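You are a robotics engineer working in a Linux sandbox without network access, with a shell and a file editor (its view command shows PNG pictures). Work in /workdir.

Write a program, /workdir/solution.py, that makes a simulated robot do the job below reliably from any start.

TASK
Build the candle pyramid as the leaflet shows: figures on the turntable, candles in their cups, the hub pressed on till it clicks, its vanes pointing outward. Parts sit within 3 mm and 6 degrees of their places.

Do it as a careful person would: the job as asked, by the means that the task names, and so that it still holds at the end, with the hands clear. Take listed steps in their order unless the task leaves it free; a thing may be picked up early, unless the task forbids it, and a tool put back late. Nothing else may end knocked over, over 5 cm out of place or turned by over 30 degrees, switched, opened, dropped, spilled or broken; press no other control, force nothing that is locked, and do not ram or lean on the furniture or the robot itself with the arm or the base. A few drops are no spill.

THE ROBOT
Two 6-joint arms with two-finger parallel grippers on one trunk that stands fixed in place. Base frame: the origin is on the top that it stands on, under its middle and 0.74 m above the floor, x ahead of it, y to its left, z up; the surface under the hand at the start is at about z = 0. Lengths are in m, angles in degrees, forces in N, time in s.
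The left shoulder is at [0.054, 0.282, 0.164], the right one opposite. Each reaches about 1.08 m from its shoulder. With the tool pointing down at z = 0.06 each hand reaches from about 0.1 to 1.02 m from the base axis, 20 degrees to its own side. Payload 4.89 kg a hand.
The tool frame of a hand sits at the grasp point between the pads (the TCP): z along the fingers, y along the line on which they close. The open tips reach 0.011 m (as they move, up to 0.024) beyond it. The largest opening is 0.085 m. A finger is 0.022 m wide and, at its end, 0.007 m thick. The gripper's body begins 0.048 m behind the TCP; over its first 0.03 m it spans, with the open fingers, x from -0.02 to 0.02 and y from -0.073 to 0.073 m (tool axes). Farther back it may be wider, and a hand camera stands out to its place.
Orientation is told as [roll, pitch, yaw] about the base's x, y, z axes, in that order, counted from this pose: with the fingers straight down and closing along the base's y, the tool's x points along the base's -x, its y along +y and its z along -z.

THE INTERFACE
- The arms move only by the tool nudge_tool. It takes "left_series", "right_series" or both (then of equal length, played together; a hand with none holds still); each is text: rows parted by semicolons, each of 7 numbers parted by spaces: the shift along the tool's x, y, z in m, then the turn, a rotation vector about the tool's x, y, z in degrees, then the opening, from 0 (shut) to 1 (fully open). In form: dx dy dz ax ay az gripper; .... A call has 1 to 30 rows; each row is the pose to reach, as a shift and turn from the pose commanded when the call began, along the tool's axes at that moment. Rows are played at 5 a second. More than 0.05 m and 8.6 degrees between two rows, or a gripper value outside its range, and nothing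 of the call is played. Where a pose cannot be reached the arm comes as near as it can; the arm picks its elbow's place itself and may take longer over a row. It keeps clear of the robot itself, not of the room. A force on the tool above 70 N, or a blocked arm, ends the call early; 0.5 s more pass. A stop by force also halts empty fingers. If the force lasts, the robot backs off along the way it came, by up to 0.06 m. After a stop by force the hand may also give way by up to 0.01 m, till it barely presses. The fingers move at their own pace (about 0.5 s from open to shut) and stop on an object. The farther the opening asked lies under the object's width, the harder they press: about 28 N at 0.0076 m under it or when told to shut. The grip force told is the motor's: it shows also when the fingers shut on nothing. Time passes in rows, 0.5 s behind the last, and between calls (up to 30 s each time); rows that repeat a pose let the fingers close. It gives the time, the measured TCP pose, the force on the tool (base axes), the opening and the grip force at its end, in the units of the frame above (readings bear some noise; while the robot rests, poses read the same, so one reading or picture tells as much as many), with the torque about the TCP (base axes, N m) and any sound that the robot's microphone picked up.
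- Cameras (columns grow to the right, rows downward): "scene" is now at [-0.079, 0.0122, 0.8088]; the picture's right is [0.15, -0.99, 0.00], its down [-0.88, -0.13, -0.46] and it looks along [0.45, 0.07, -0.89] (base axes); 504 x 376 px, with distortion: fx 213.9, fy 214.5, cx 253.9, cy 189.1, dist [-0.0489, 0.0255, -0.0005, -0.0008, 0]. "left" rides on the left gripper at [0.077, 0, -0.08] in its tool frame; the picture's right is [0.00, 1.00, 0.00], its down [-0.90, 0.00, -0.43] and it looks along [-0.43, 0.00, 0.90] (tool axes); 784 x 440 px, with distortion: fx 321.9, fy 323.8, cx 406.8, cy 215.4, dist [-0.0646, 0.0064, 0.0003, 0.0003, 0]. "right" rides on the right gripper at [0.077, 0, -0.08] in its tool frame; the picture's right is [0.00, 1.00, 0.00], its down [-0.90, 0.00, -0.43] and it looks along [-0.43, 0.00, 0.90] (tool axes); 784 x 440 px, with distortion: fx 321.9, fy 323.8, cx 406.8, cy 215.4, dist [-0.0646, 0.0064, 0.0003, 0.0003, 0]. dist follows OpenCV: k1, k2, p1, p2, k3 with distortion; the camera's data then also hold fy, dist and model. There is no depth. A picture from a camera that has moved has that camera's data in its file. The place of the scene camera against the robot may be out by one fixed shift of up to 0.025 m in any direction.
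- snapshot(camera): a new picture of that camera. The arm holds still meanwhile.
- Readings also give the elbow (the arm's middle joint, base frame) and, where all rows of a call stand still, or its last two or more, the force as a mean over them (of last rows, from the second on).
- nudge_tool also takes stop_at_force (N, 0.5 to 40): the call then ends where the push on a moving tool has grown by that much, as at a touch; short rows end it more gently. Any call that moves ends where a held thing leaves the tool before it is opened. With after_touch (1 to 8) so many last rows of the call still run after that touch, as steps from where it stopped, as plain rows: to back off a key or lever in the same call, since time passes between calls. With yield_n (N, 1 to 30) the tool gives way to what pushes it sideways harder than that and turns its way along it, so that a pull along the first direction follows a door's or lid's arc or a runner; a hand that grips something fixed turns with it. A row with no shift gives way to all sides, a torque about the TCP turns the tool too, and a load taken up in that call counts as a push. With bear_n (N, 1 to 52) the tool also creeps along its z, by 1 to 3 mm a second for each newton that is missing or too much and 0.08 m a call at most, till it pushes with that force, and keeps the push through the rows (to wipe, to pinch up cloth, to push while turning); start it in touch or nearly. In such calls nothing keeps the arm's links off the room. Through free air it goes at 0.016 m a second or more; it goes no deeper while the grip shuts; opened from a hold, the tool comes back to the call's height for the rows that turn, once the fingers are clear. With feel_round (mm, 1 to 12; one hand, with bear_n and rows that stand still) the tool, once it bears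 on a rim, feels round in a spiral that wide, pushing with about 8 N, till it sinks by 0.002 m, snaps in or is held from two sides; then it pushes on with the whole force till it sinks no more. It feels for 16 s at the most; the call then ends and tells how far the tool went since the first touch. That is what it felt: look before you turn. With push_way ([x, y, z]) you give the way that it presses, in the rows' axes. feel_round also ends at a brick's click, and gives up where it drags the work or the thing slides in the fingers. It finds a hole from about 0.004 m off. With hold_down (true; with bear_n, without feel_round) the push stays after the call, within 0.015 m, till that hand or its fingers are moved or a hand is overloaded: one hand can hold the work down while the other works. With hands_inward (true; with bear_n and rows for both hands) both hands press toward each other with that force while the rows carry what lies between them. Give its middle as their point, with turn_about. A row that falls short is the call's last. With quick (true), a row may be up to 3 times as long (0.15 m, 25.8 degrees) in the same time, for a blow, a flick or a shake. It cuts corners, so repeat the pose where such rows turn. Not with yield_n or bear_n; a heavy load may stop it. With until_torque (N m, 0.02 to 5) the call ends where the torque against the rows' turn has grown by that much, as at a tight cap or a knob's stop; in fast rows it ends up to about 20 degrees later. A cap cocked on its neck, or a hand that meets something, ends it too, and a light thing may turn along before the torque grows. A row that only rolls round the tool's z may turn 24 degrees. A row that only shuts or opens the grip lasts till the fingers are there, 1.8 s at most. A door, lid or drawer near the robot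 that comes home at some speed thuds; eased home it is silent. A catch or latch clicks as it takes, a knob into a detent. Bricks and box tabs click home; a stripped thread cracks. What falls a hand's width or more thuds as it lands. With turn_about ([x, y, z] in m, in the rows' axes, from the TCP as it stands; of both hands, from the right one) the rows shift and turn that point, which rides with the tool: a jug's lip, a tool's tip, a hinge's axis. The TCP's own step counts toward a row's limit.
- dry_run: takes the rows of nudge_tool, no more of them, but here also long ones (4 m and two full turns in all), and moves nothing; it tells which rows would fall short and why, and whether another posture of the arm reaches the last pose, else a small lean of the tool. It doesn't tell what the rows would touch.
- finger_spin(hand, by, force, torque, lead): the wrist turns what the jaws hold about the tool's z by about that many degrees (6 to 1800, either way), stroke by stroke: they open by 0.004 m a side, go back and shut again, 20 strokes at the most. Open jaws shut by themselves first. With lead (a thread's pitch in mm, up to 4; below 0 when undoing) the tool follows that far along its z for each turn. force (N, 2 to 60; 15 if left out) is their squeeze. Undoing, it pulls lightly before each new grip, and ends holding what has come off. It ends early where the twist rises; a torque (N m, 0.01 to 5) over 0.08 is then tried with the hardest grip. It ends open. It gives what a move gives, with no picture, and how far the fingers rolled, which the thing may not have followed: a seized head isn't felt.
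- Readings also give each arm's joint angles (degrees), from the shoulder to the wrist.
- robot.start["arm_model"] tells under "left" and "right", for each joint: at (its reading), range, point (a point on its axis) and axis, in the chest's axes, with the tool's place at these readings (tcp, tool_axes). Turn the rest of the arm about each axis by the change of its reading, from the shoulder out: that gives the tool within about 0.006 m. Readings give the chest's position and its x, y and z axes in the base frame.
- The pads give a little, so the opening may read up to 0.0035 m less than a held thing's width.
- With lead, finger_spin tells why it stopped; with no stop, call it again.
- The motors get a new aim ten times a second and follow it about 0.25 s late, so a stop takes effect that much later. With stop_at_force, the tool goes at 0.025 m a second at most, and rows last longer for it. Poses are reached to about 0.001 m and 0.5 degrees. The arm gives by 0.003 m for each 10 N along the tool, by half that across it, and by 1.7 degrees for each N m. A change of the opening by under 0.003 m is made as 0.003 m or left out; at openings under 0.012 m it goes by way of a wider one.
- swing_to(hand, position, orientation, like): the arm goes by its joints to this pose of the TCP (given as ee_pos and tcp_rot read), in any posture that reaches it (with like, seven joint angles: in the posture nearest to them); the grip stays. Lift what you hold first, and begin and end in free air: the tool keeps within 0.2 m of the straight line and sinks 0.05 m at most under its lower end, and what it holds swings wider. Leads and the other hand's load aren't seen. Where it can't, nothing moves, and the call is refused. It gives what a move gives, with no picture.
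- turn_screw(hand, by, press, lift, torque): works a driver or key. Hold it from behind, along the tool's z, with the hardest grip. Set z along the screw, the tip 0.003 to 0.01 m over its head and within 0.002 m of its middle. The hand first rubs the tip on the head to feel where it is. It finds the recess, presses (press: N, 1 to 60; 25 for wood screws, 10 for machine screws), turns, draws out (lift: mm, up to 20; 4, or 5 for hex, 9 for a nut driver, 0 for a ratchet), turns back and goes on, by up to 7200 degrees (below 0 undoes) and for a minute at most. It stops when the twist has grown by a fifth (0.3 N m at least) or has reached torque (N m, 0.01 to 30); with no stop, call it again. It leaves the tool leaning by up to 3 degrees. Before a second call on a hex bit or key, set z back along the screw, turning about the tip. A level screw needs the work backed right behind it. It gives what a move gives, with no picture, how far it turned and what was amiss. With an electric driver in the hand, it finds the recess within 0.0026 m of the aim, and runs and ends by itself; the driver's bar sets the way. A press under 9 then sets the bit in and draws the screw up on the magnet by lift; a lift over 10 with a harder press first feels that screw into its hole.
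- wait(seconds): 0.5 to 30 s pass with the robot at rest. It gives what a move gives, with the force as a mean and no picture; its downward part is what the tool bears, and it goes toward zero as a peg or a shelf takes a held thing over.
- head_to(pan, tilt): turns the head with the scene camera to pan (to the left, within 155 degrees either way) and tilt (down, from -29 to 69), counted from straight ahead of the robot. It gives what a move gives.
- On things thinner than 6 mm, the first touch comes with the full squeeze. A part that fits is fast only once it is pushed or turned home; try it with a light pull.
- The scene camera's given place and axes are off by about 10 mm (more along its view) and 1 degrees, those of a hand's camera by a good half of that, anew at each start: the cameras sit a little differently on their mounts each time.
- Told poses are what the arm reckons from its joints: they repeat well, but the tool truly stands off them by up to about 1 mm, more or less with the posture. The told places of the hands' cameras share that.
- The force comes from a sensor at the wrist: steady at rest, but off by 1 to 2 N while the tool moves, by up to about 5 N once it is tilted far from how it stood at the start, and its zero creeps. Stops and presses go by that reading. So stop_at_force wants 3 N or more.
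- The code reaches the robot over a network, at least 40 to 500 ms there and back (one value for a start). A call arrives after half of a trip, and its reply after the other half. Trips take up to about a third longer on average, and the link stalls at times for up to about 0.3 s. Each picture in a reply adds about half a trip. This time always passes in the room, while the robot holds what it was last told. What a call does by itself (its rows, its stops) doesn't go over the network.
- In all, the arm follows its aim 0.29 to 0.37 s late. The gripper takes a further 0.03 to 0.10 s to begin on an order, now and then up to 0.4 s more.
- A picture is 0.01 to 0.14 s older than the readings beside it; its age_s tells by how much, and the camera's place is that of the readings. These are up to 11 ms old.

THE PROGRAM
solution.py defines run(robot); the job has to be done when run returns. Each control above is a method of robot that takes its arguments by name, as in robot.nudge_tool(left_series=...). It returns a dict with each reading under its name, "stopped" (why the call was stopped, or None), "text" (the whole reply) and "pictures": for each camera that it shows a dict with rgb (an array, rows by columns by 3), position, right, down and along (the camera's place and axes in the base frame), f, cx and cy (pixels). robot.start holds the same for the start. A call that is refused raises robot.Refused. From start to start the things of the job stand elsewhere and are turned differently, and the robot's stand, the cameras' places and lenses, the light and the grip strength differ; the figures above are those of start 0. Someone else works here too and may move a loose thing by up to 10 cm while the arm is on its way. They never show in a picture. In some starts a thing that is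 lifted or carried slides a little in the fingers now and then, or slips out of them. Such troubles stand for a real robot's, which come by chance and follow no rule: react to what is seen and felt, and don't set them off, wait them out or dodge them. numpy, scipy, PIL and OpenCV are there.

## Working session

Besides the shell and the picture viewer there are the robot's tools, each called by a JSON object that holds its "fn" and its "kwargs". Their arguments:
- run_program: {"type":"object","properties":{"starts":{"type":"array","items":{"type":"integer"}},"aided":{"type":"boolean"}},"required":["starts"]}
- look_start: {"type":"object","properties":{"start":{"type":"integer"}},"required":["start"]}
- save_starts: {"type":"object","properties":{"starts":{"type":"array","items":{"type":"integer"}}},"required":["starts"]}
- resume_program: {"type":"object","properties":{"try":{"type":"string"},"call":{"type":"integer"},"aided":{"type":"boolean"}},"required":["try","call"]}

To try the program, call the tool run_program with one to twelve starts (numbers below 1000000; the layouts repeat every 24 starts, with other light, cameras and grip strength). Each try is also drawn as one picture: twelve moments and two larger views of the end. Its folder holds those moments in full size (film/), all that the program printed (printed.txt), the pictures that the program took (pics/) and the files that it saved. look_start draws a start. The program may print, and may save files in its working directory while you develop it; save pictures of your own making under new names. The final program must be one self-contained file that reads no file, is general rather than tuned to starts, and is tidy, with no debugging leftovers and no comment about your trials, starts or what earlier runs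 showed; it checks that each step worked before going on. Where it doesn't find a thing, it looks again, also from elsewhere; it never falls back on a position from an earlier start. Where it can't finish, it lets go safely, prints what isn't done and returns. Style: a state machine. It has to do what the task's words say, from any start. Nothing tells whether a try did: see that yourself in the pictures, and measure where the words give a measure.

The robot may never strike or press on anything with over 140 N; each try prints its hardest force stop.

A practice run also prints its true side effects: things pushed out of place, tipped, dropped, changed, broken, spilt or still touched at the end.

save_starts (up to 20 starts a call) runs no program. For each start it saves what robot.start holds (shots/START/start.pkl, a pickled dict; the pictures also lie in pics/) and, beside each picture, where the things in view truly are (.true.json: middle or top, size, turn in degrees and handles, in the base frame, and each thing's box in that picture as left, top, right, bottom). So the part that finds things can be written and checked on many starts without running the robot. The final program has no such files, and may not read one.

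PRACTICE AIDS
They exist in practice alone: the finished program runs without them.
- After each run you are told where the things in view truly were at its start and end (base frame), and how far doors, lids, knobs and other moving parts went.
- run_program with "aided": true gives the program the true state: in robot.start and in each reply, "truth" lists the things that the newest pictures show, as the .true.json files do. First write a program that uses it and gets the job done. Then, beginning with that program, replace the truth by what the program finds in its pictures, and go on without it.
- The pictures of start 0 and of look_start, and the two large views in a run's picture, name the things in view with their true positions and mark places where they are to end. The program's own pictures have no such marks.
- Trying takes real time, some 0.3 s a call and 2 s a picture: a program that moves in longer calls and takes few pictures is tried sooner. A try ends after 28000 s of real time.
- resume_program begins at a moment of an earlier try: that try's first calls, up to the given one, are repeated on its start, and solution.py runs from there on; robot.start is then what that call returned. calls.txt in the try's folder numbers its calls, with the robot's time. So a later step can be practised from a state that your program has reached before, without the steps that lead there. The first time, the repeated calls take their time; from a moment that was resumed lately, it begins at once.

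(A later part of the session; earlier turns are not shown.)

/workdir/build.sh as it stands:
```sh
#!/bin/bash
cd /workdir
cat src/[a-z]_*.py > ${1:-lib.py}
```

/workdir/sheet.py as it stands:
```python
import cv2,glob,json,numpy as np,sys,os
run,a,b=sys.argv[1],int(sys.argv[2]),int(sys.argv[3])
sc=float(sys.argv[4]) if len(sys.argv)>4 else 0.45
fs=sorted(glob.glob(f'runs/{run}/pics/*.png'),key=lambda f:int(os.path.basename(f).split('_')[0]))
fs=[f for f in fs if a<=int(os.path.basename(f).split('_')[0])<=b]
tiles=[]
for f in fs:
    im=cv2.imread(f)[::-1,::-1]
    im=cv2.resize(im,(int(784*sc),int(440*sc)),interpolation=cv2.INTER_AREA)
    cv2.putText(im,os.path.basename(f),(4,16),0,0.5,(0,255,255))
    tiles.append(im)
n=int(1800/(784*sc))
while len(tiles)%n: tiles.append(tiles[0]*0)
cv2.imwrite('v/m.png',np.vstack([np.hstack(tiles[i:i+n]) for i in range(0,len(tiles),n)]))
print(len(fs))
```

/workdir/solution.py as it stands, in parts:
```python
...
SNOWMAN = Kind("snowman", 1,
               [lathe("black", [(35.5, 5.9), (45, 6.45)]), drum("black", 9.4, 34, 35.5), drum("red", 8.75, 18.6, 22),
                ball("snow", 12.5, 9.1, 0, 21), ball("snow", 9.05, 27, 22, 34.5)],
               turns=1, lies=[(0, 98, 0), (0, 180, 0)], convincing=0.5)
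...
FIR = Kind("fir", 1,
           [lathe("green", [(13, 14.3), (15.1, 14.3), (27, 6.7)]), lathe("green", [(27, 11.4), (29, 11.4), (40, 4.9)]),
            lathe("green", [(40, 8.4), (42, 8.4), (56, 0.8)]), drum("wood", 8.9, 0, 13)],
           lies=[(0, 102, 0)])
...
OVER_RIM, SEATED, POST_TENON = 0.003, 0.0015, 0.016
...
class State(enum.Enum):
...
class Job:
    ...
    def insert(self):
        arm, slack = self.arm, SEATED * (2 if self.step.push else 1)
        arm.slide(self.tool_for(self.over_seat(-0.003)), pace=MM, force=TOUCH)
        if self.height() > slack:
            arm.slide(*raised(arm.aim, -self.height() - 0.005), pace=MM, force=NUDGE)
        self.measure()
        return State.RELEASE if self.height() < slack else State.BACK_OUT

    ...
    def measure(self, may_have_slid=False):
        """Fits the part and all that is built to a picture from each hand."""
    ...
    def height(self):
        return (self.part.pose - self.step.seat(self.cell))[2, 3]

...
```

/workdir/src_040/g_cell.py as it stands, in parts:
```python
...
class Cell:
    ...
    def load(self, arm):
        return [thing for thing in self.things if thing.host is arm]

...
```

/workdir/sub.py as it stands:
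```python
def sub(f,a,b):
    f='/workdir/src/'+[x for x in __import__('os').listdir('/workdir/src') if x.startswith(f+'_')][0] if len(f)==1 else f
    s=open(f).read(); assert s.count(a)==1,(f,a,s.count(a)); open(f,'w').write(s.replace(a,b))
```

View /workdir/v/m.png

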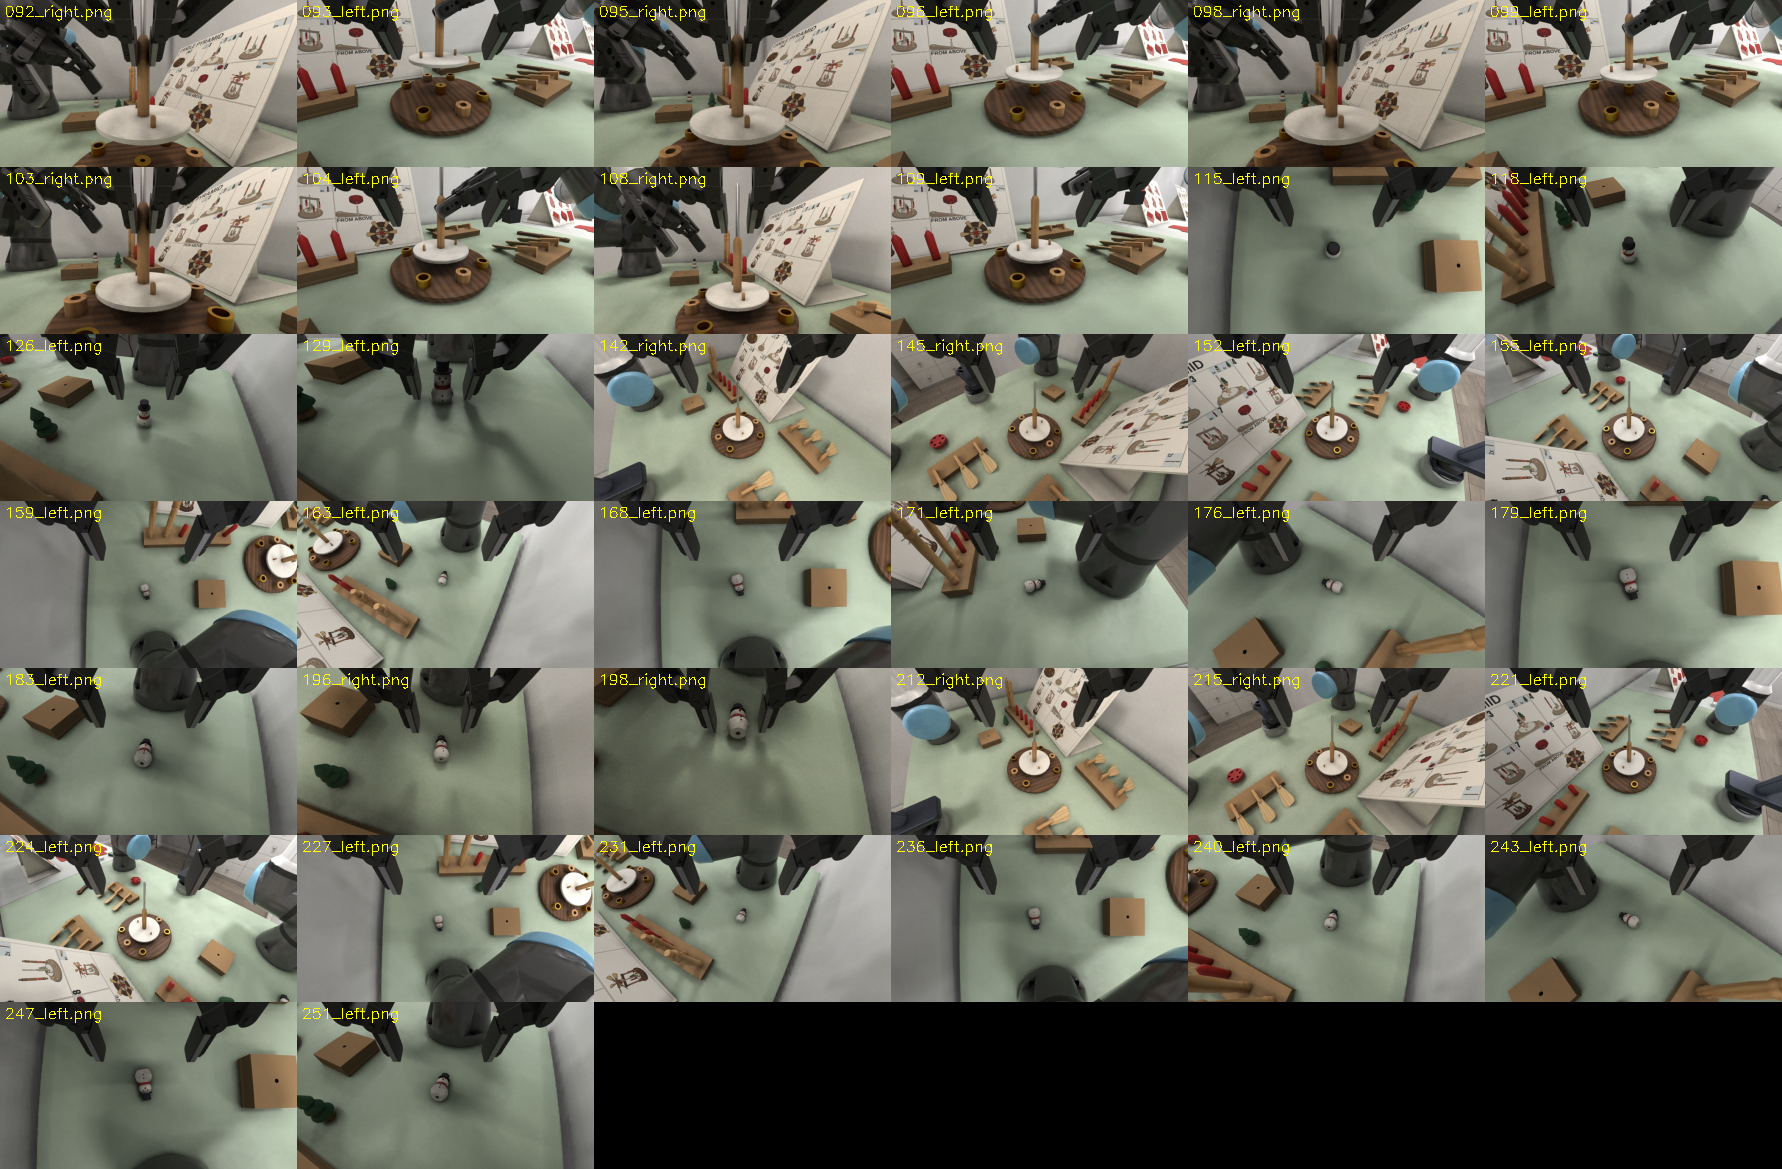

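```bash
cd /workdir && python sheet.py 040_start199 255 470 0.38; cp v/m.png v/a.png; python sheet.py 040_start199 471 690 0.38; cp v/m.png v/b.png
```

```text
79
75
```

View /workdir/v/a.png

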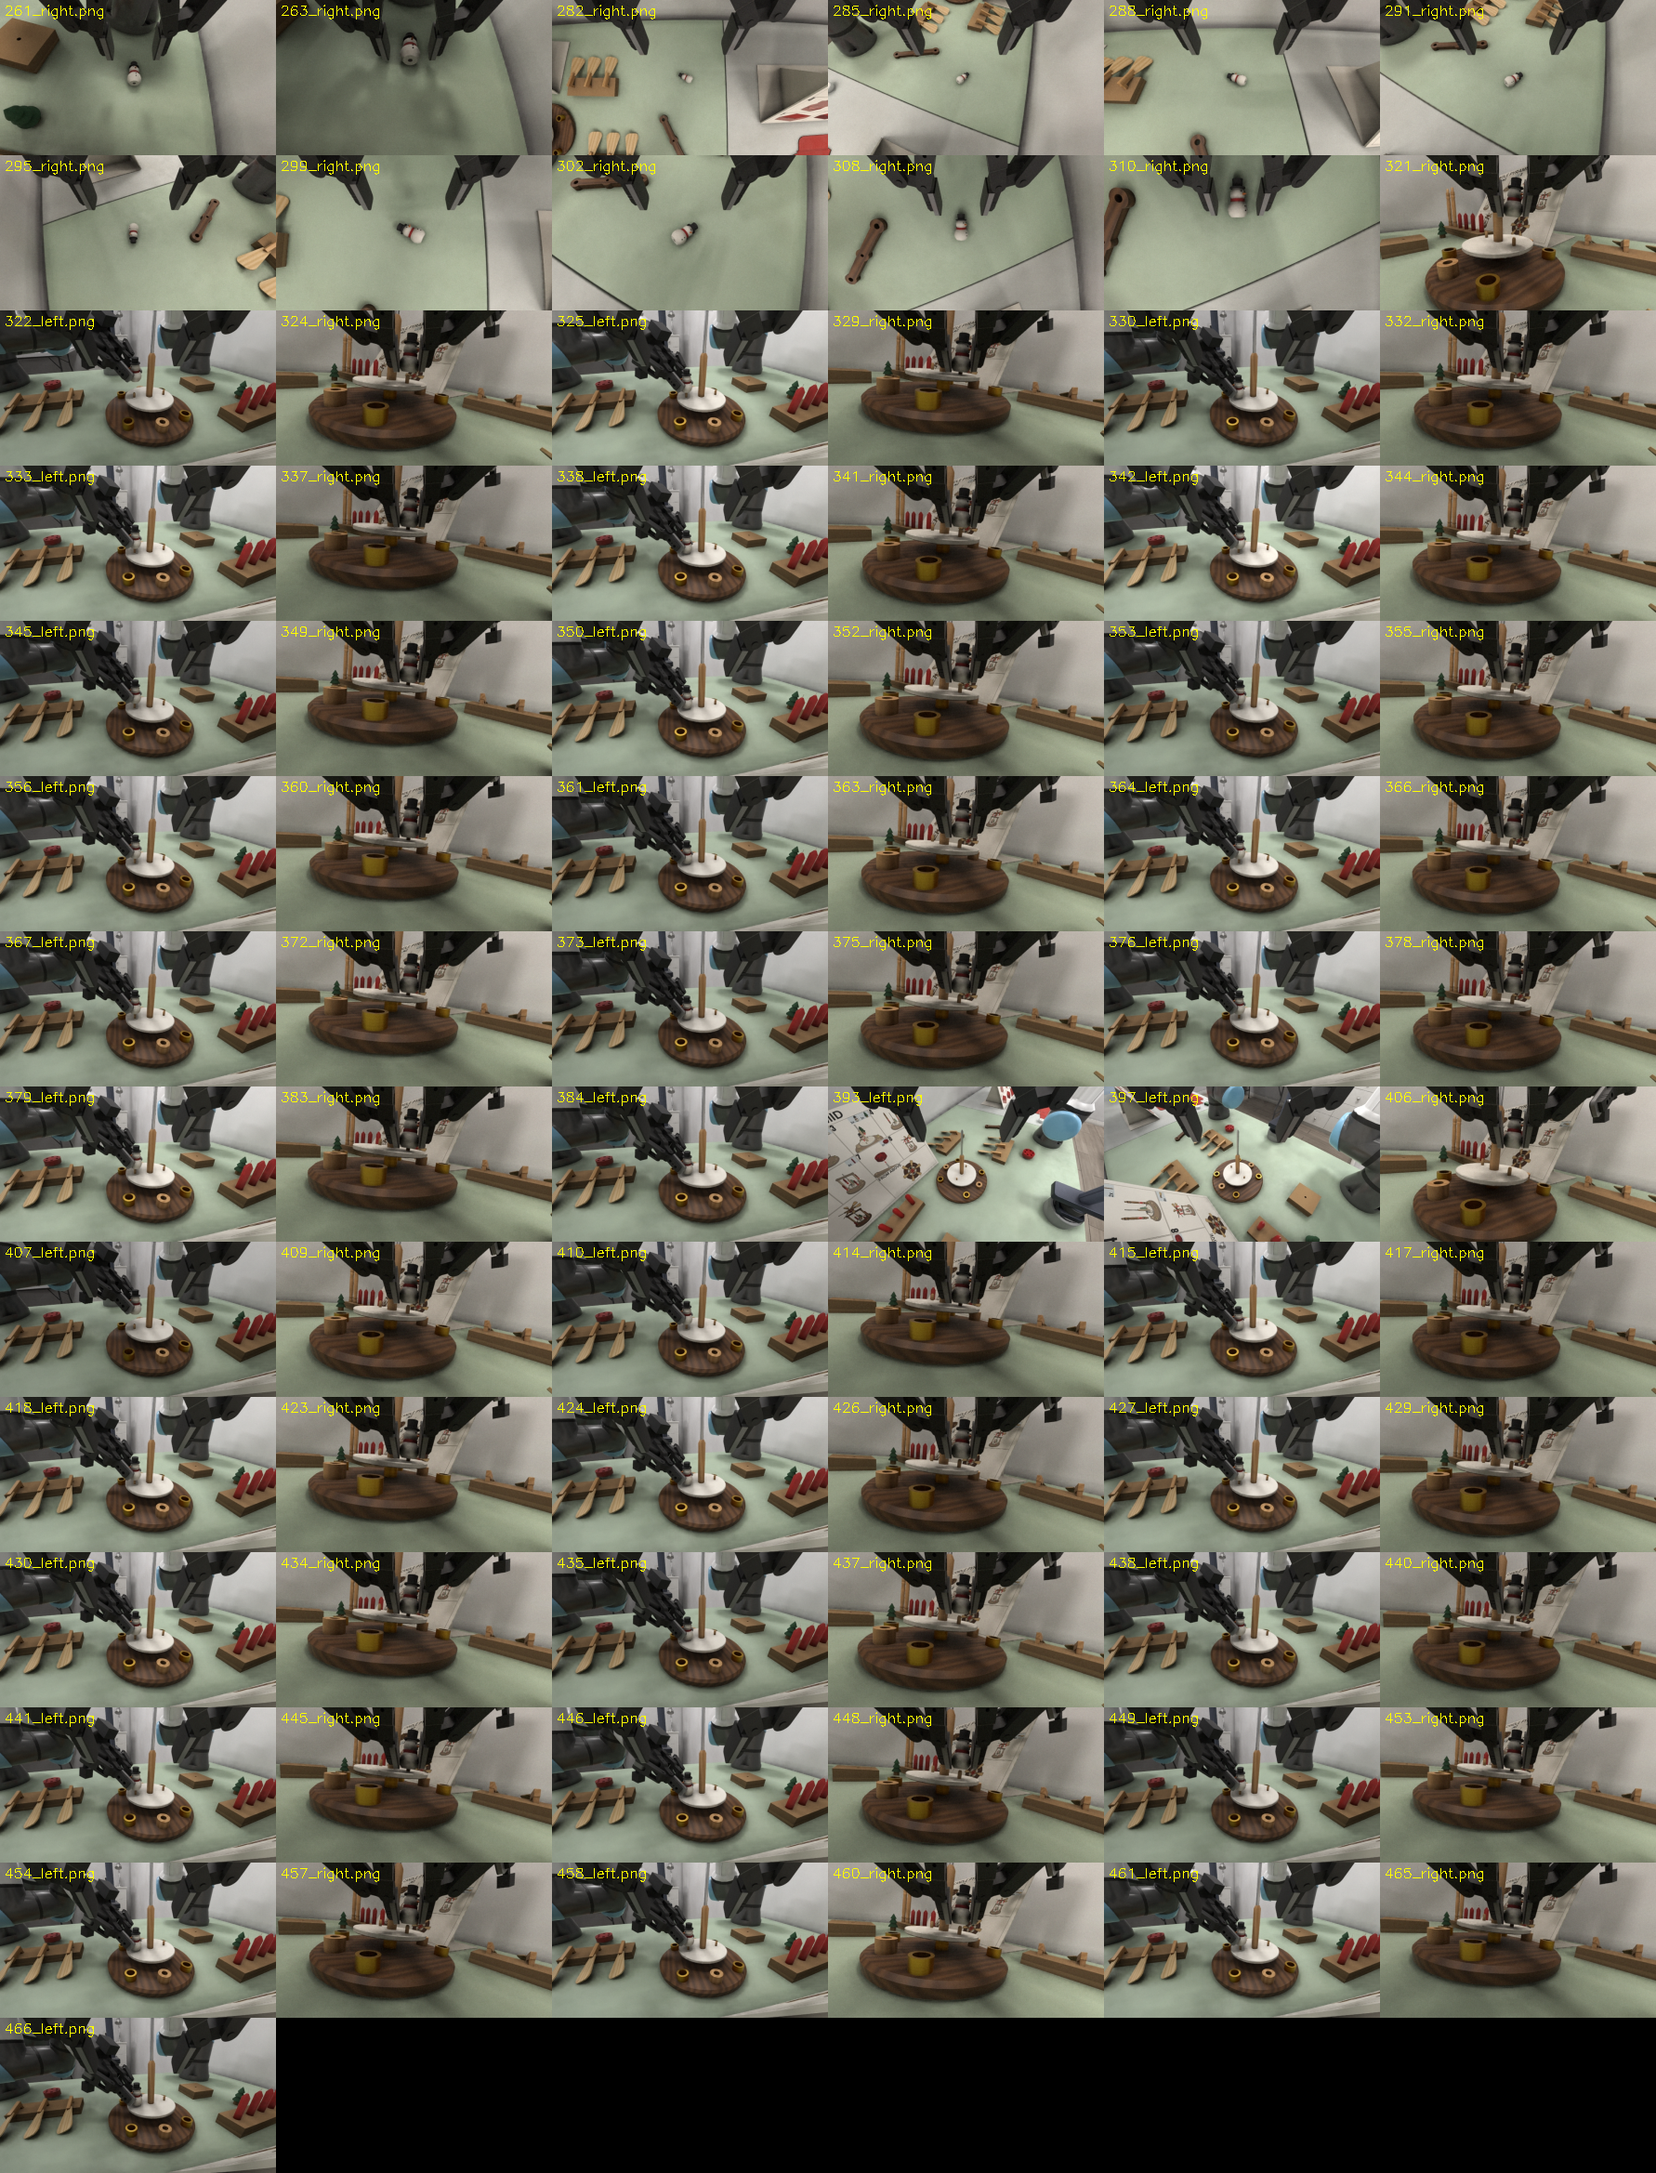

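View /workdir/v/b.png

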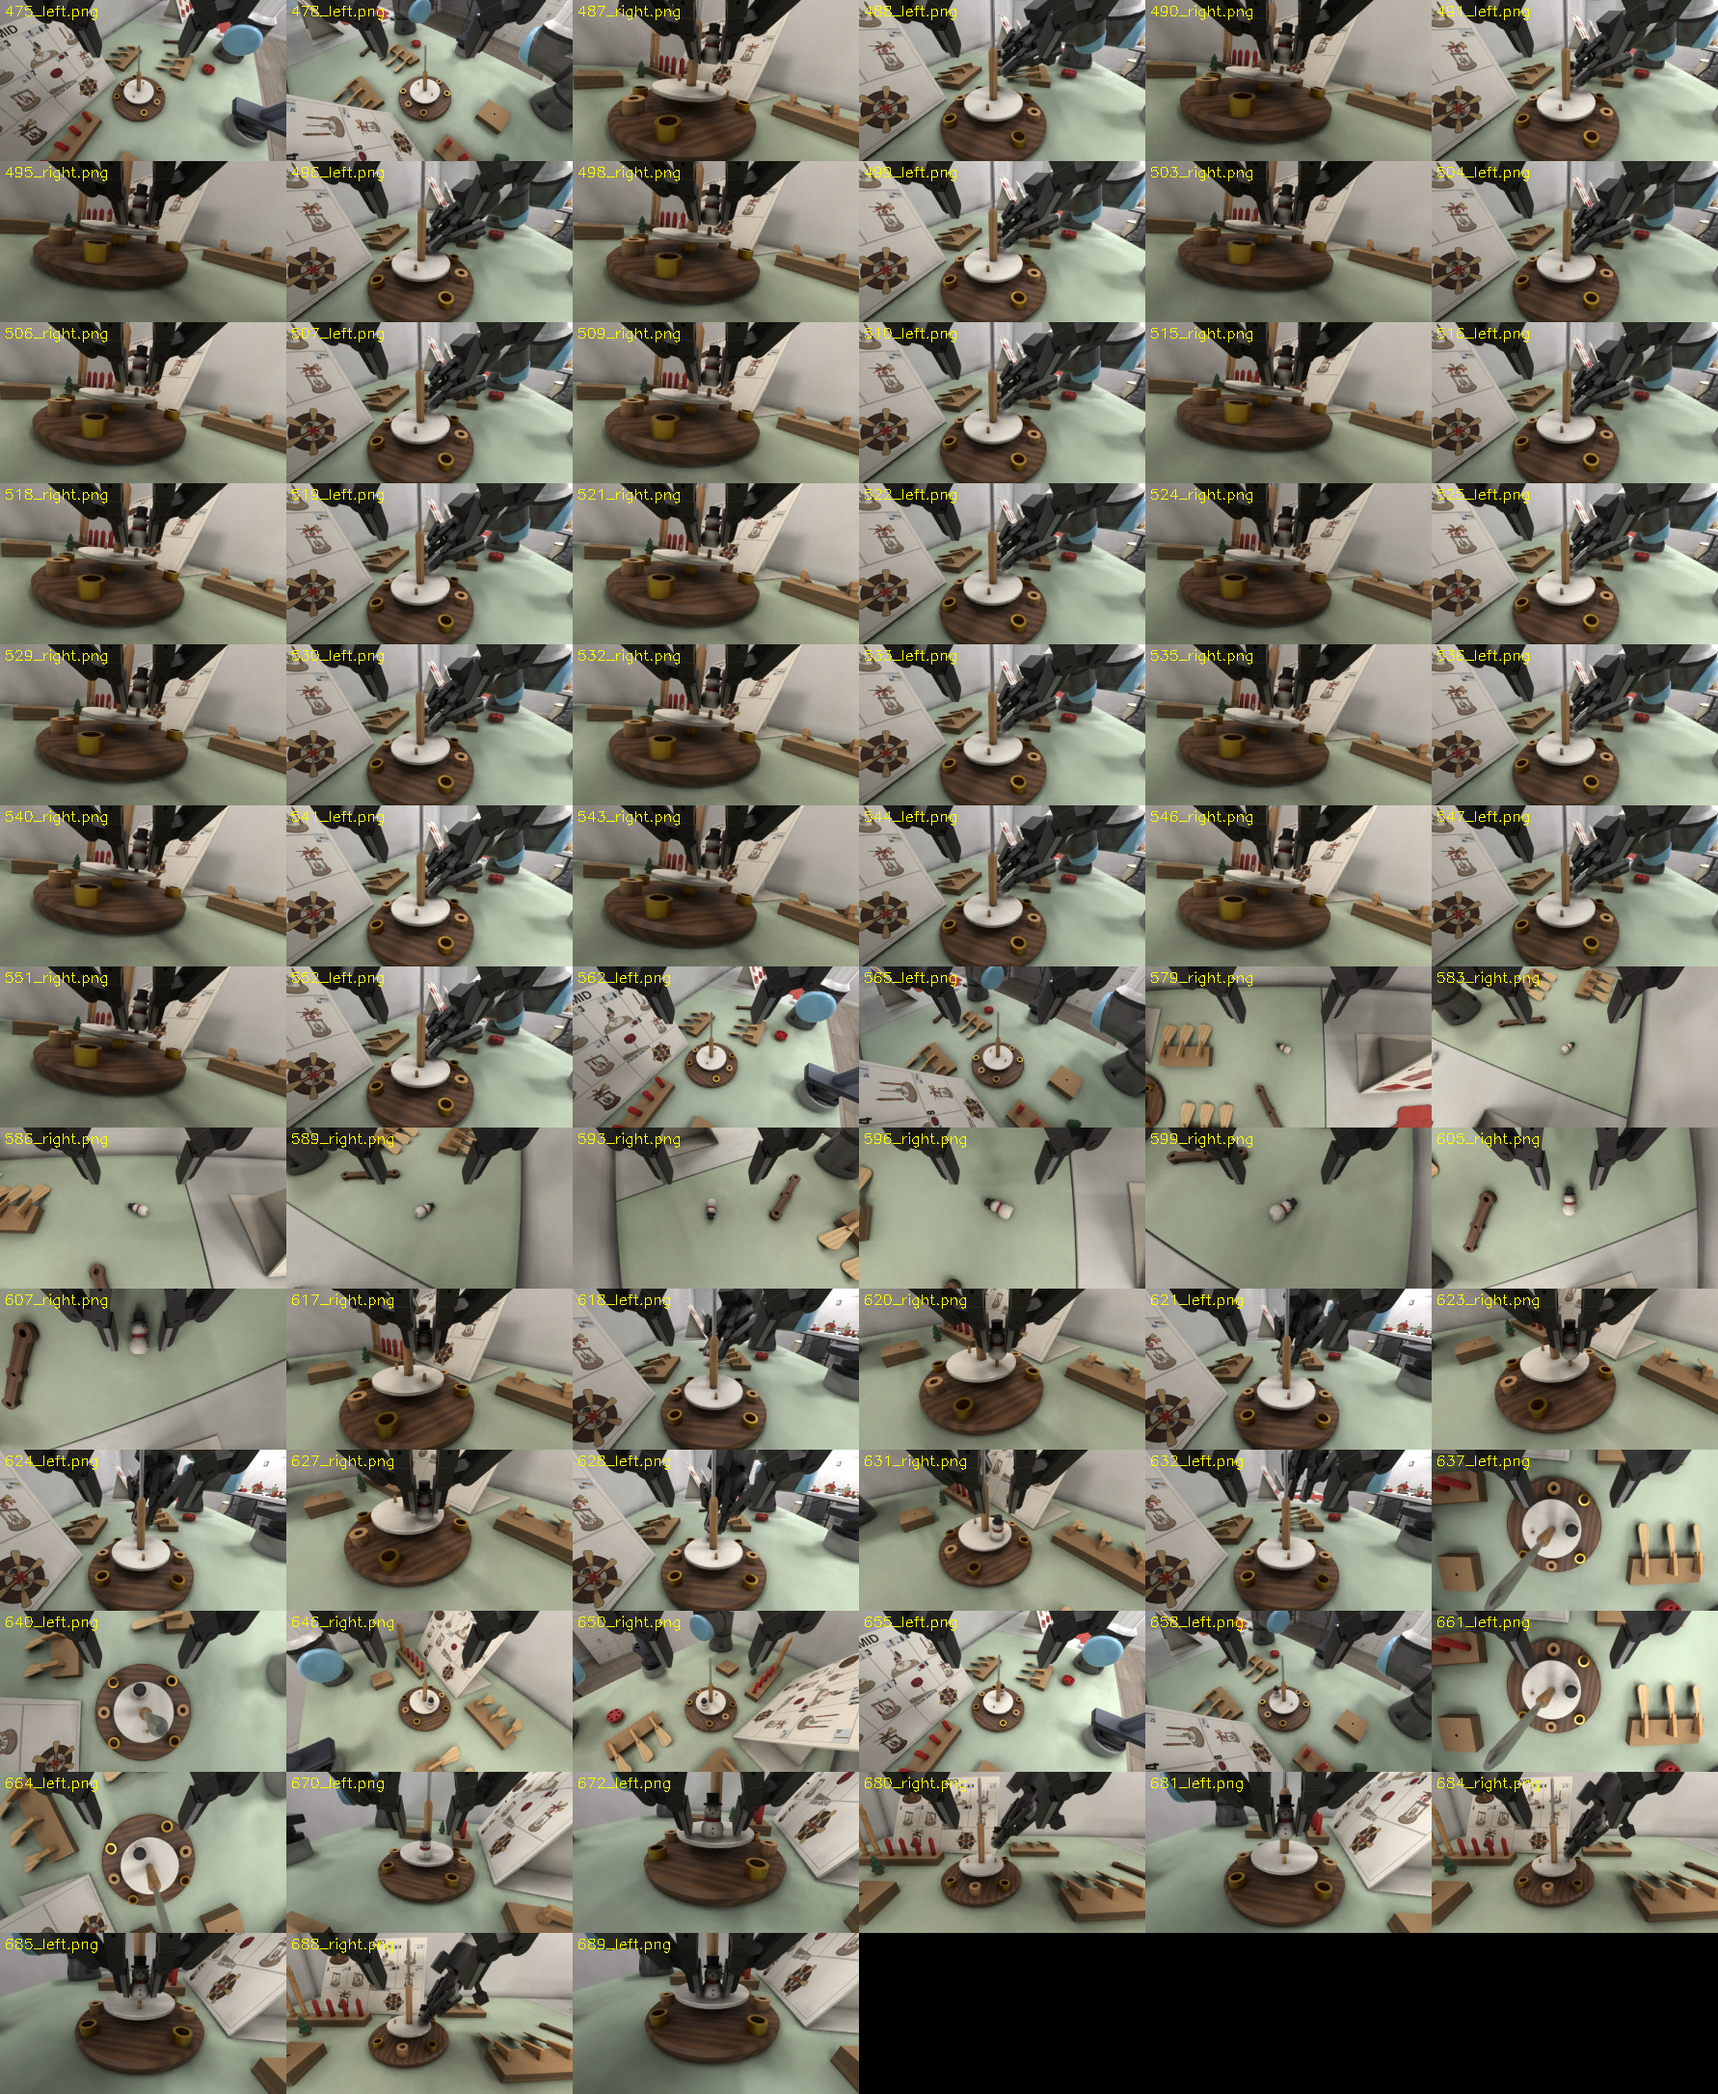

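```bash
cd /workdir && python - <<'E'
import cv2,numpy as np,json
def crop(n,box):
    im=cv2.imread(f'runs/040_start199/pics/{n}.png')[::-1,::-1]
    im=cv2.resize(im[box[1]:box[3],box[0]:box[2]],None,fx=2.6,fy=2.6,interpolation=cv2.INTER_CUBIC)
    im=(255*(im/255.)**0.65).astype(np.uint8)
    cv2.putText(im,n,(4,16),0,0.5,(0,255,255)); return im
R=(300,80,470,240);L=(310,110,480,270)
a=np.hstack([crop(f'{n}_right',R) for n in (324,329,337,349)])
b=np.hstack([crop(f'{n}_left',L) for n in (325,330,338,350)])
cv2.imwrite('v/m.png',np.vstack([a,b]))
for n in (310,321,324,329,337,349,360,372,383,607,623,627):
    d=json.load(open(f'runs/040_start199/pics/{n}_right.json')); print(n,{k:np.round(d[k],4).tolist() for k in ('position','along','right')})
E
```

```text
310 {'position': [0.5205, -0.4266, 0.1392], 'along': [-0.103, -0.2994, -0.9485], 'right': [-0.8955, 0.4429, -0.0426]}
321 {'position': [0.2436, -0.0735, 0.089], 'along': [0.7361, 0.6435, -0.2104], 'right': [-0.6583, 0.7528, -0.0004]}
324 {'position': [0.2434, -0.0748, 0.0623], 'along': [0.7583, 0.6271, -0.1776], 'right': [-0.6486, 0.7532, -0.1098]}
329 {'position': [0.2442, -0.0754, 0.0492], 'along': [0.751, 0.6382, -0.1697], 'right': [-0.6575, 0.7466, -0.1016]}
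337 {'position': [0.2434, -0.075, 0.0503], 'along': [0.7559, 0.6295, -0.1802], 'right': [-0.6508, 0.7526, -0.101]}
349 {'position': [0.2445, -0.0751, 0.0495], 'along': [0.7552, 0.6328, -0.1713], 'right': [-0.6532, 0.7482, -0.1159]}
360 {'position': [0.2458, -0.0768, 0.05], 'along': [0.7387, 0.6505, -0.177], 'right': [-0.6717, 0.7325, -0.1109]}
372 {'position': [0.2454, -0.0758, 0.05], 'along': [0.7456, 0.6425, -0.1768], 'right': [-0.6637, 0.7399, -0.11]}
383 {'position': [0.2465, -0.0759, 0.0495], 'along': [0.7423, 0.6484, -0.1689], 'right': [-0.6685, 0.734, -0.1199]}
607 {'position': [0.5308, -0.4189, 0.1364], 'along': [-0.2224, -0.3705, -0.9018], 'right': [-0.881, 0.4726, 0.0231]}
623 {'position': [0.271, -0.0742, 0.1258], 'along': [0.5026, 0.6305, -0.5916], 'right': [-0.7771, 0.6293, 0.0104]}
627 {'position': [0.2706, -0.0741, 0.1122], 'along': [0.5097, 0.6187, -0.5979], 'right': [-0.7722, 0.6355, -0.0007]}
```

View /workdir/v/m.png

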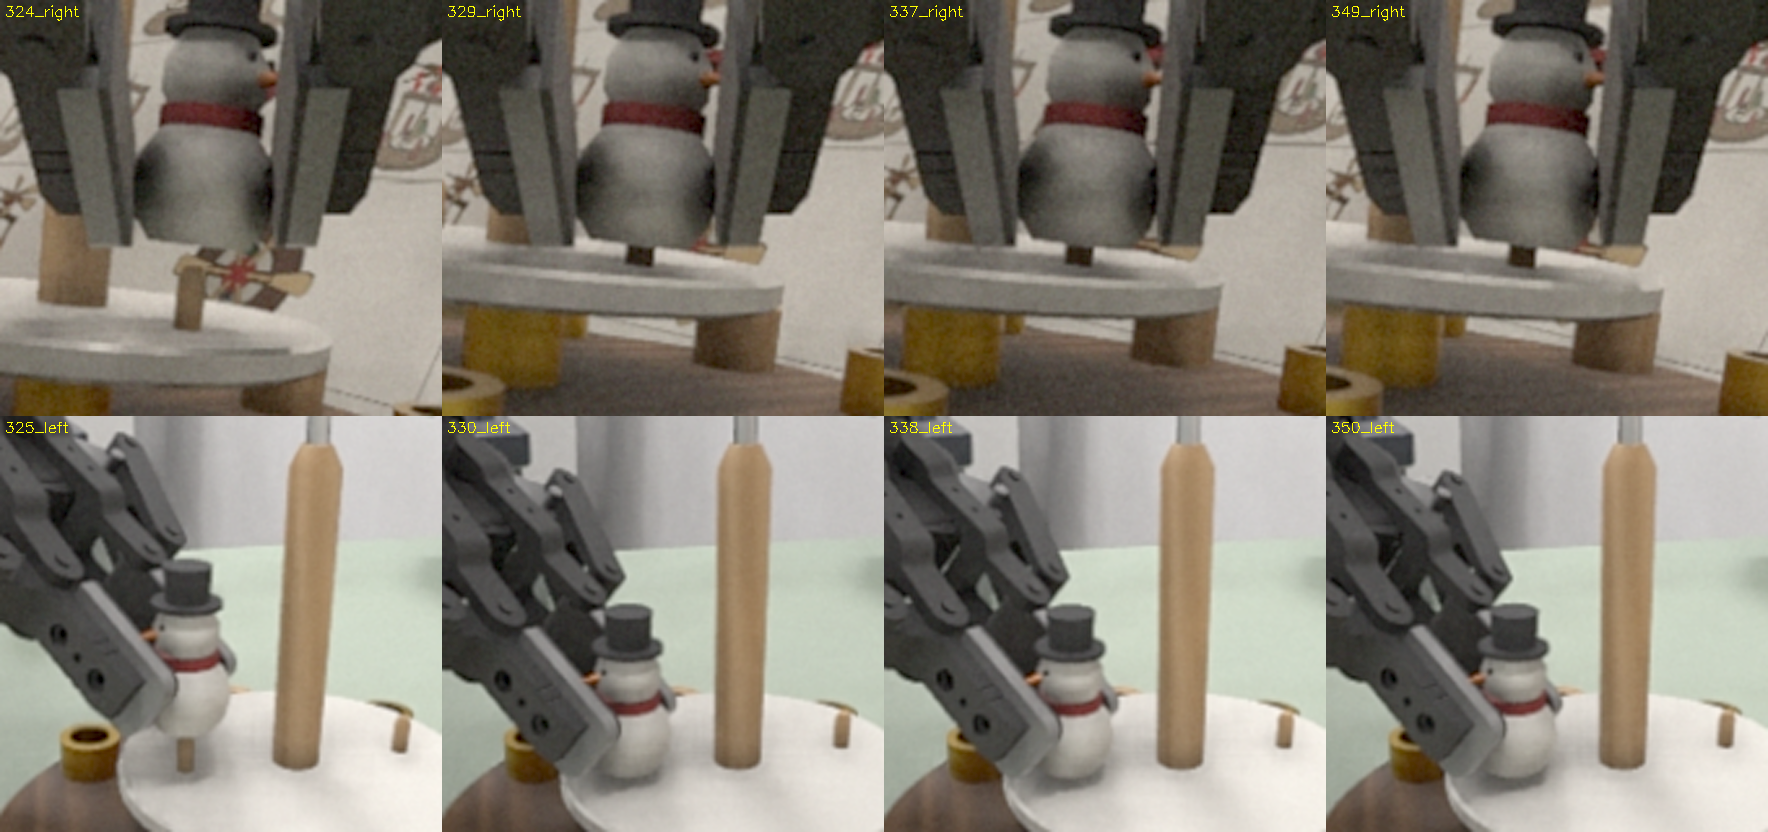

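```bash
cd /workdir; cat runs/040_start173/printed.txt; cat runs/040_start186/printed.txt; wc -l runs/040_start173/calls.txt; python sheet.py 040_start173 880 1060 0.33
```

```text
CARRY: the left arm was held up: stopped in row 6 (left hand): the held thing left the tool; the commanded pose is now the measured one
The fir has slipped out.
CARRY: the right arm was held up: stopped in row 17 (right hand): the held thing left the tool; the commanded pose is now the measured one
The hub has slipped out.
GRIP: the hub is not where it was
GRIP: the hub is not where it was
LINE_UP: the vane does not line up
CARRY: there is no way to the seat
CARRY: there is no way to the seat
CHECK: the vane does not sit right
GRIP: the vane is not where it was
GRIP: the vane is not where it was
The pyramid is built.
CARRY: there is no way to the seat
CARRY: there is no way to the seat
CARRY: there is no way to the seat
The pyramid is built.
1110 runs/040_start173/calls.txt
55
```

View /workdir/v/m.png

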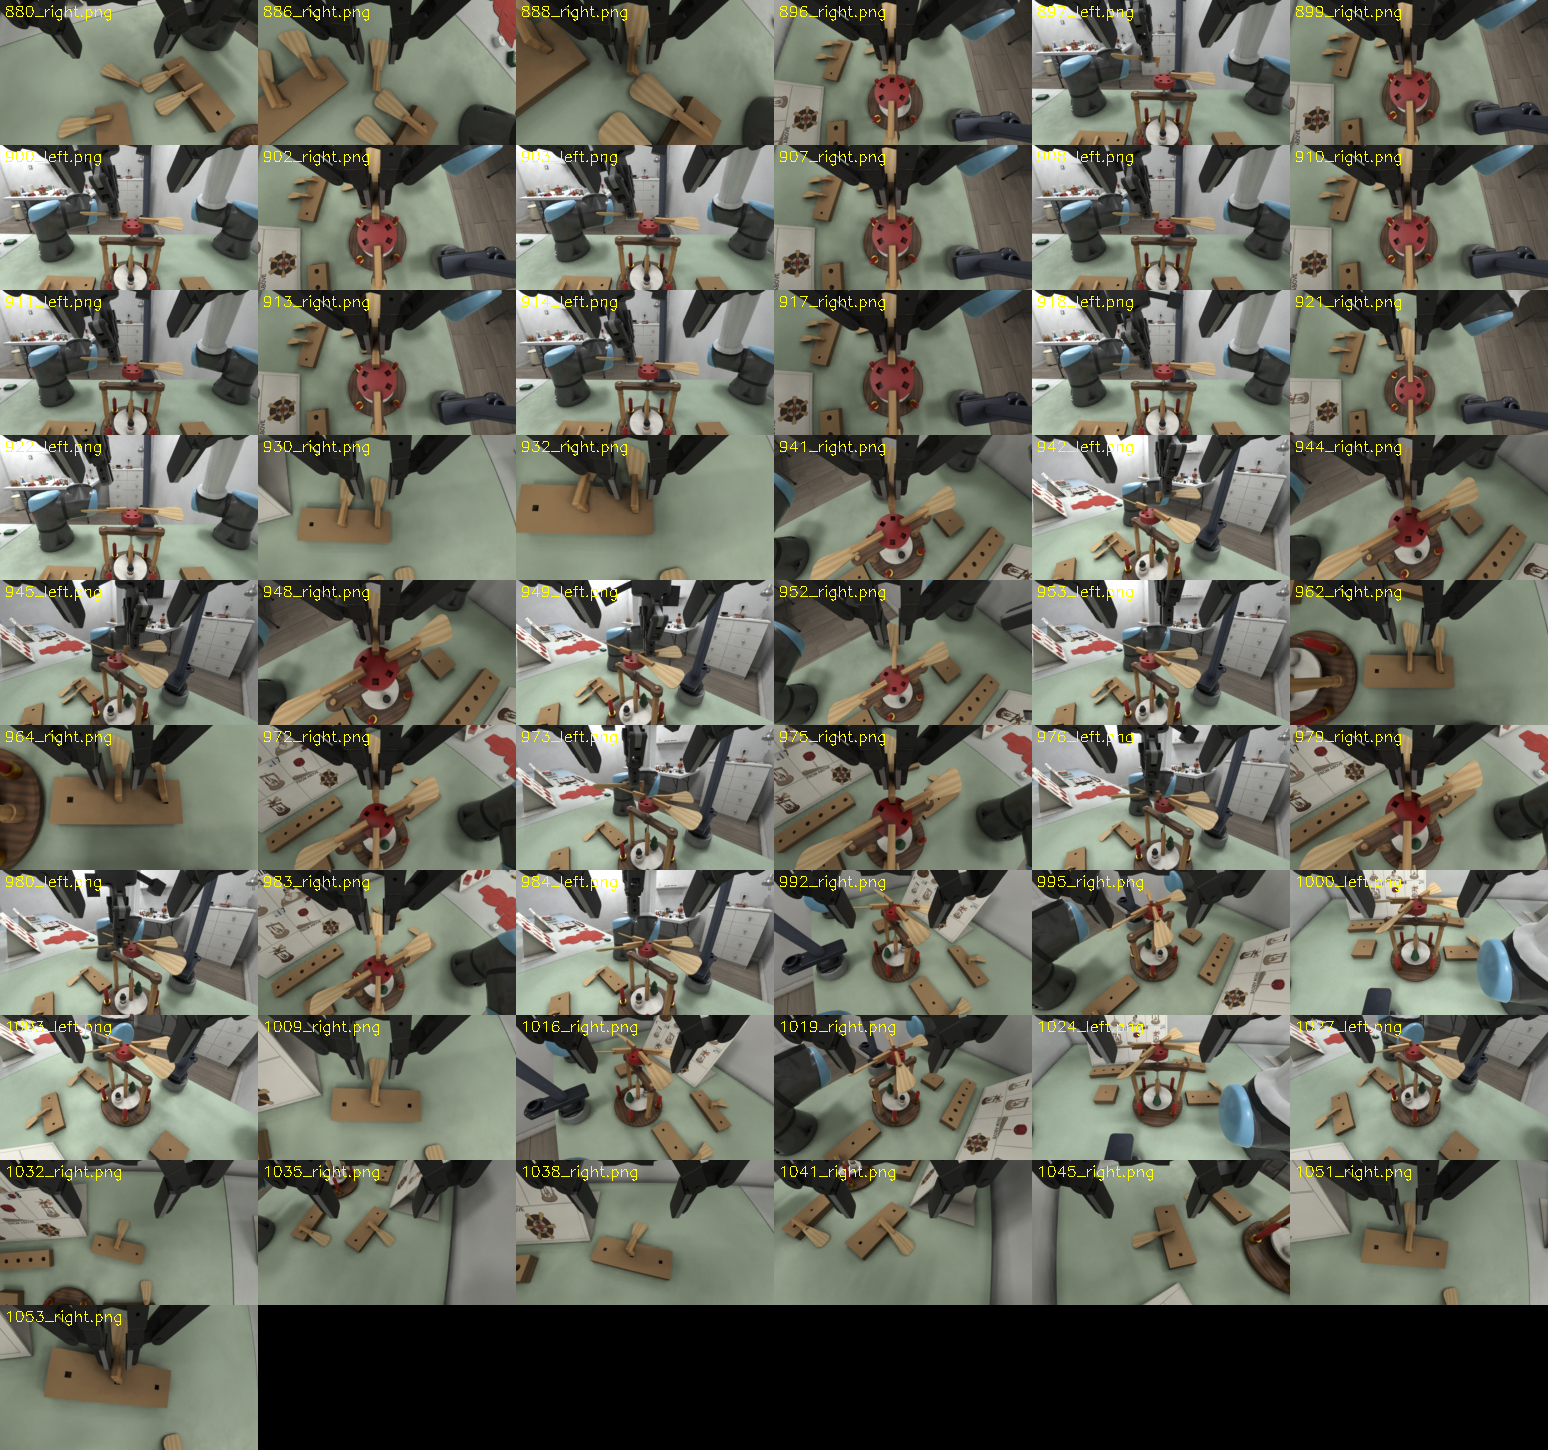

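```bash
cd /workdir && grep -n "FIGURES\|SPINNING" src/*.py | head; python - <<'E'
from sub import sub
sub('j','OVER_RIM, SEATED, POST_TENON = 0.003, 0.0015, 0.016','OVER_RIM, SEATED, WELL_ON, POST_TENON = 0.003, 0.0015, 0.005, 0.016')
sub('j','''    def insert(self):
        arm, slack''','''    def insert(self):
        """Where the pads meet the turntable first, a figure that is well on its peg slides home by itself."""
        arm, slack''')
sub('j','''        self.measure()
        return State.RELEASE if self.height() < slack else State.BACK_OUT''','''        self.measure()
        highest = WELL_ON if self.part.kind in (SNOWMAN, FIR) else slack
        return State.RELEASE if self.height() < highest else State.BACK_OUT''')
E
cat dev.sh; ./dev.sh "" "job.steps[1].part"; tail -60 solution.py | head -70; sed -n 255,285p runs/040_start199/calls.txt
```

```text
src/g_cell.py:5:SPINNING = (TURNTABLE, HUB)
src/g_cell.py:267:            if thing.kind in SPINNING and not self.riders(thing):
src/h_steps.py:114:        return length(miss[:3]) < 0.0025 and np.degrees(length(miss[3:5 if self.kind in SPINNING else 6])) < 5.5
#!/bin/bash
# dev.sh [resume-pickle] [stop-expression]
cd /workdir; ./build.sh; ./build.sh solution.py
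R=None; [ -n "$1" ] && R="'/workdir/$1'"
cat >> solution.py <<F


def run(robot):
    import sys; sys.path.insert(0,'/workdir')
    import harness; harness.drive(robot,globals(),$R,lambda job:${2:-False})
F
            self.cell.withdraw(arm)
        self.cell.park_both()
        return State.DONE

    # What the states share.

    def most_urgent_first(self):
        """The parts that suit the step: first any that is in the way, then the hardest to take as the last of them."""
        parts = self.cell.loose(self.step.kind)
        *sooner, last = [step for step in self.steps if step.kind is self.step.kind and not step.part]
        later = copy.copy(self.cell)
        later.things = [thing for thing in later.things if thing not in parts]
        later.things += [Thing(step.kind, step.seat(later)) for step in sooner]
        if sooner:
            parts.sort(key=lambda part: last.ease(later.rooms(), part, last.seats(later)))
        return sorted(parts, key=self.cell.is_over_base, reverse=True)

    def measure(self, may_have_slid=False):
        """Fits the part and all that is built to a picture from each hand."""
        cell, part = self.cell, self.part
        shots = [cell.look(arm) for arm in cell.arms]
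        for gone in cell.track(shots, [part]):
            raise Setback(f"the {gone.kind.name} is not where it was")
        if may_have_slid:
            find_slid(part, self.arm.pose, shots, cell.things)
        if agreement(part, shots, cell.things) < 0.6 * part.kind.convincing:
            raise Setback(f"the {part.kind.name} is not where it should be")

    def let_go(self):
        self.part.attach(None)
        self.arm.open_to(self.arm.width + RELEASE_SPARE)
        self.cell.back_off(self.arm)

    def lose_sight(self):
        self.last_seen = self.part.middle
        self.cell.forget(self.part)

    def tool_for(self, pose):
        return pose @ inverse(self.part.local)

    def pressing_poses(self, pose):
        place = point(pose, self.part.kind.corners.max(0) * UP) + (finger_tip(0) + 10) * MM * UP
        return [tool_pose(place, heading(self.arm.pose) + yaw) for yaw in (180, 135, 225, 0)]

    def height(self):
        return (self.part.pose - self.step.seat(self.cell))[2, 3]

    def over_seat(self, height):
        return self.step.seat_for(self.cell, self.part) @ shift(z=height)


def run(robot):
    job = Job(robot)
    while job.state is not State.DONE:
        job.advance()


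def run(robot):
    import sys; sys.path.insert(0,'/workdir')
    import harness; harness.drive(robot,globals(),None,lambda job:job.steps[1].part)
255 666.9 s nudge_tool
256 667.1 s snapshot
257 668.2 s dry_run
258 672.9 s nudge_tool
259 673.1 s snapshot
260 673.6 s dry_run
261 678.3 s nudge_tool
262 678.5 s snapshot
263 679.2 s dry_run
264 683.8 s nudge_tool
265 687.1 s nudge_tool
266 687.4 s dry_run
267 691.6 s nudge_tool
268 691.9 s snapshot
269 696.3 s nudge_tool
270 696.5 s snapshot
271 698.1 s nudge_tool
272 700.1 s nudge_tool
273 702.7 s nudge_tool
274 703.2 s dry_run
275 710.0 s nudge_tool
276 712.9 s nudge_tool
277 714.0 s dry_run
278 720.8 s nudge_tool
279 722.4 s nudge_tool
280 722.6 s snapshot
281 723.0 s snapshot
282 726.3 s nudge_tool
283 726.5 s snapshot
284 726.9 s snapshot
285 730.6 s nudge_tool
```

{"fn": "resume_program", "kwargs": {"try": "040_start199", "call": 262}}

```text
start 199: the program crashed; ended at 679 s after 0 calls; force stops 0; side effects: none; picture: runs/041_start199/film.png
truly, at the start (base frame, m): pyramid base middle [0.341, 0.04, 0.017], turned 176.0 degrees; turntable middle [0.157, 0.297, 0.093], turned 104.0 degrees; turned fir middle [0.348, 0.334, 0.028], turned 100.0 degrees; snowman middle [0.269, 0.459, 0.023], turned 112.0 degrees; turned post middle [0.416, 0.44, 0.093], turned -88.0 degrees; turned post middle [0.417, 0.394, 0.093], turned -88.0 degrees; small candle middle [0.419, 0.348, 0.044], turned -88.0 degrees; small candle middle [0.42, 0.302, 0.044], turned -88.0 degrees; small candle middle [0.422, 0.256, 0.044], turned -88.0 degrees; small candle middle [0.423, 0.21, 0.044], turned -88.0 degrees; crossbar middle [0.33, -0.393, 0.006], turned -154.0 degrees; fan vane middle [0.297,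 -0.136, 0.018], turned -1.0 degrees; fan vane middle [0.297, -0.198, 0.018], turned -1.0 degrees; fan vane middle [0.297, -0.26, 0.018], turned 0.0 degrees; fan vane middle [0.545, -0.056, 0.018], turned 0.0 degrees; fan vane middle [0.545, -0.118, 0.018], turned 0.0 degrees
truly, at the end (base frame, m): pyramid base middle [0.341, 0.04, 0.017], turned 176.0 degrees; turntable middle [0.341, 0.041, 0.116], turned -4.0 degrees; turned fir middle [0.348, 0.334, 0.028], turned 100.0 degrees; snowman middle [0.527, -0.43, 0.011], turned -33.0 degrees; turned post middle [0.416, 0.44, 0.093], turned -88.0 degrees; turned post middle [0.417, 0.394, 0.093], turned -88.0 degrees; small candle middle [0.419, 0.348, 0.044], turned -88.0 degrees; small candle middle [0.42, 0.302, 0.044], turned -88.0 degrees; small candle middle [0.422, 0.256, 0.044], turned -88.0 degrees; small candle middle [0.423, 0.21, 0.044], turned -88.0 degrees; crossbar middle [0.33, -0.393, 0.006], turned -154.0 degrees; fan vane middle [0.297, -0.136, 0.018], turned -1.0 degrees; fan vane middle [0.297, -0.198, 0.018], turned -1.0 degrees; fan vane middle [0.297, -0.26, 0.018], turned 0.0 degrees; fan vane middle [0.545, -0.056, 0.018], turned 0.0 degrees; fan vane middle [0.545, -0.118, 0.018], turned 0.0 degrees
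Traceback (most recent call last):
  File "solution.py", line 2042, in run
    import harness; harness.drive(robot,globals(),None,lambda job:job.steps[1].part)
                    ~~~~~~~~~~~~~^^^^^^^^^^^^^^^^^^^^^^^^^^^^^^^^^^^^^^^^^^^^^^^^^^^
  File "/workdir/harness.py", line 47, in drive
    else: job=G['Job'](P)
              ~~~~~~~~^^^
  File "solution.py", line 1728, in __init__
    self.cell, self.steps = Cell(robot), leaflet_steps()
                            ~~~~^^^^^^^
  File "solution.py", line 1201, in __init__
    self.arms = [Arm(robot, "right"), Arm(robot, "left")]
                                      ~~~^^^^^^^^^^^^^^^
  File "solution.py", line 972, in __init__
    self.aim = self.pose = camera_pose(robot.start["pictures"][side]) @ inverse(CAMERA_IN_TOOL)
                                       ~~~~~~~~~~~~~~~~~~~~~~~^^^^^^
KeyError: 'left'
```

```bash
cd /workdir && python - <<'E'
s=open('solution.py').read()
s=s.replace("    import harness; harness.drive","    for side in ('left','right'): robot.start['pictures'][side]=robot.snapshot(camera=side)['pictures'][side]\n    import harness; harness.drive")
open('solution.py','w').write(s)
E
tail -5 solution.py
```

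```text
def run(robot):
    import sys; sys.path.insert(0,'/workdir')
    for side in ('left','right'): robot.start['pictures'][side]=robot.snapshot(camera=side)['pictures'][side]
    import harness; harness.drive(robot,globals(),None,lambda job:job.steps[1].part)
```

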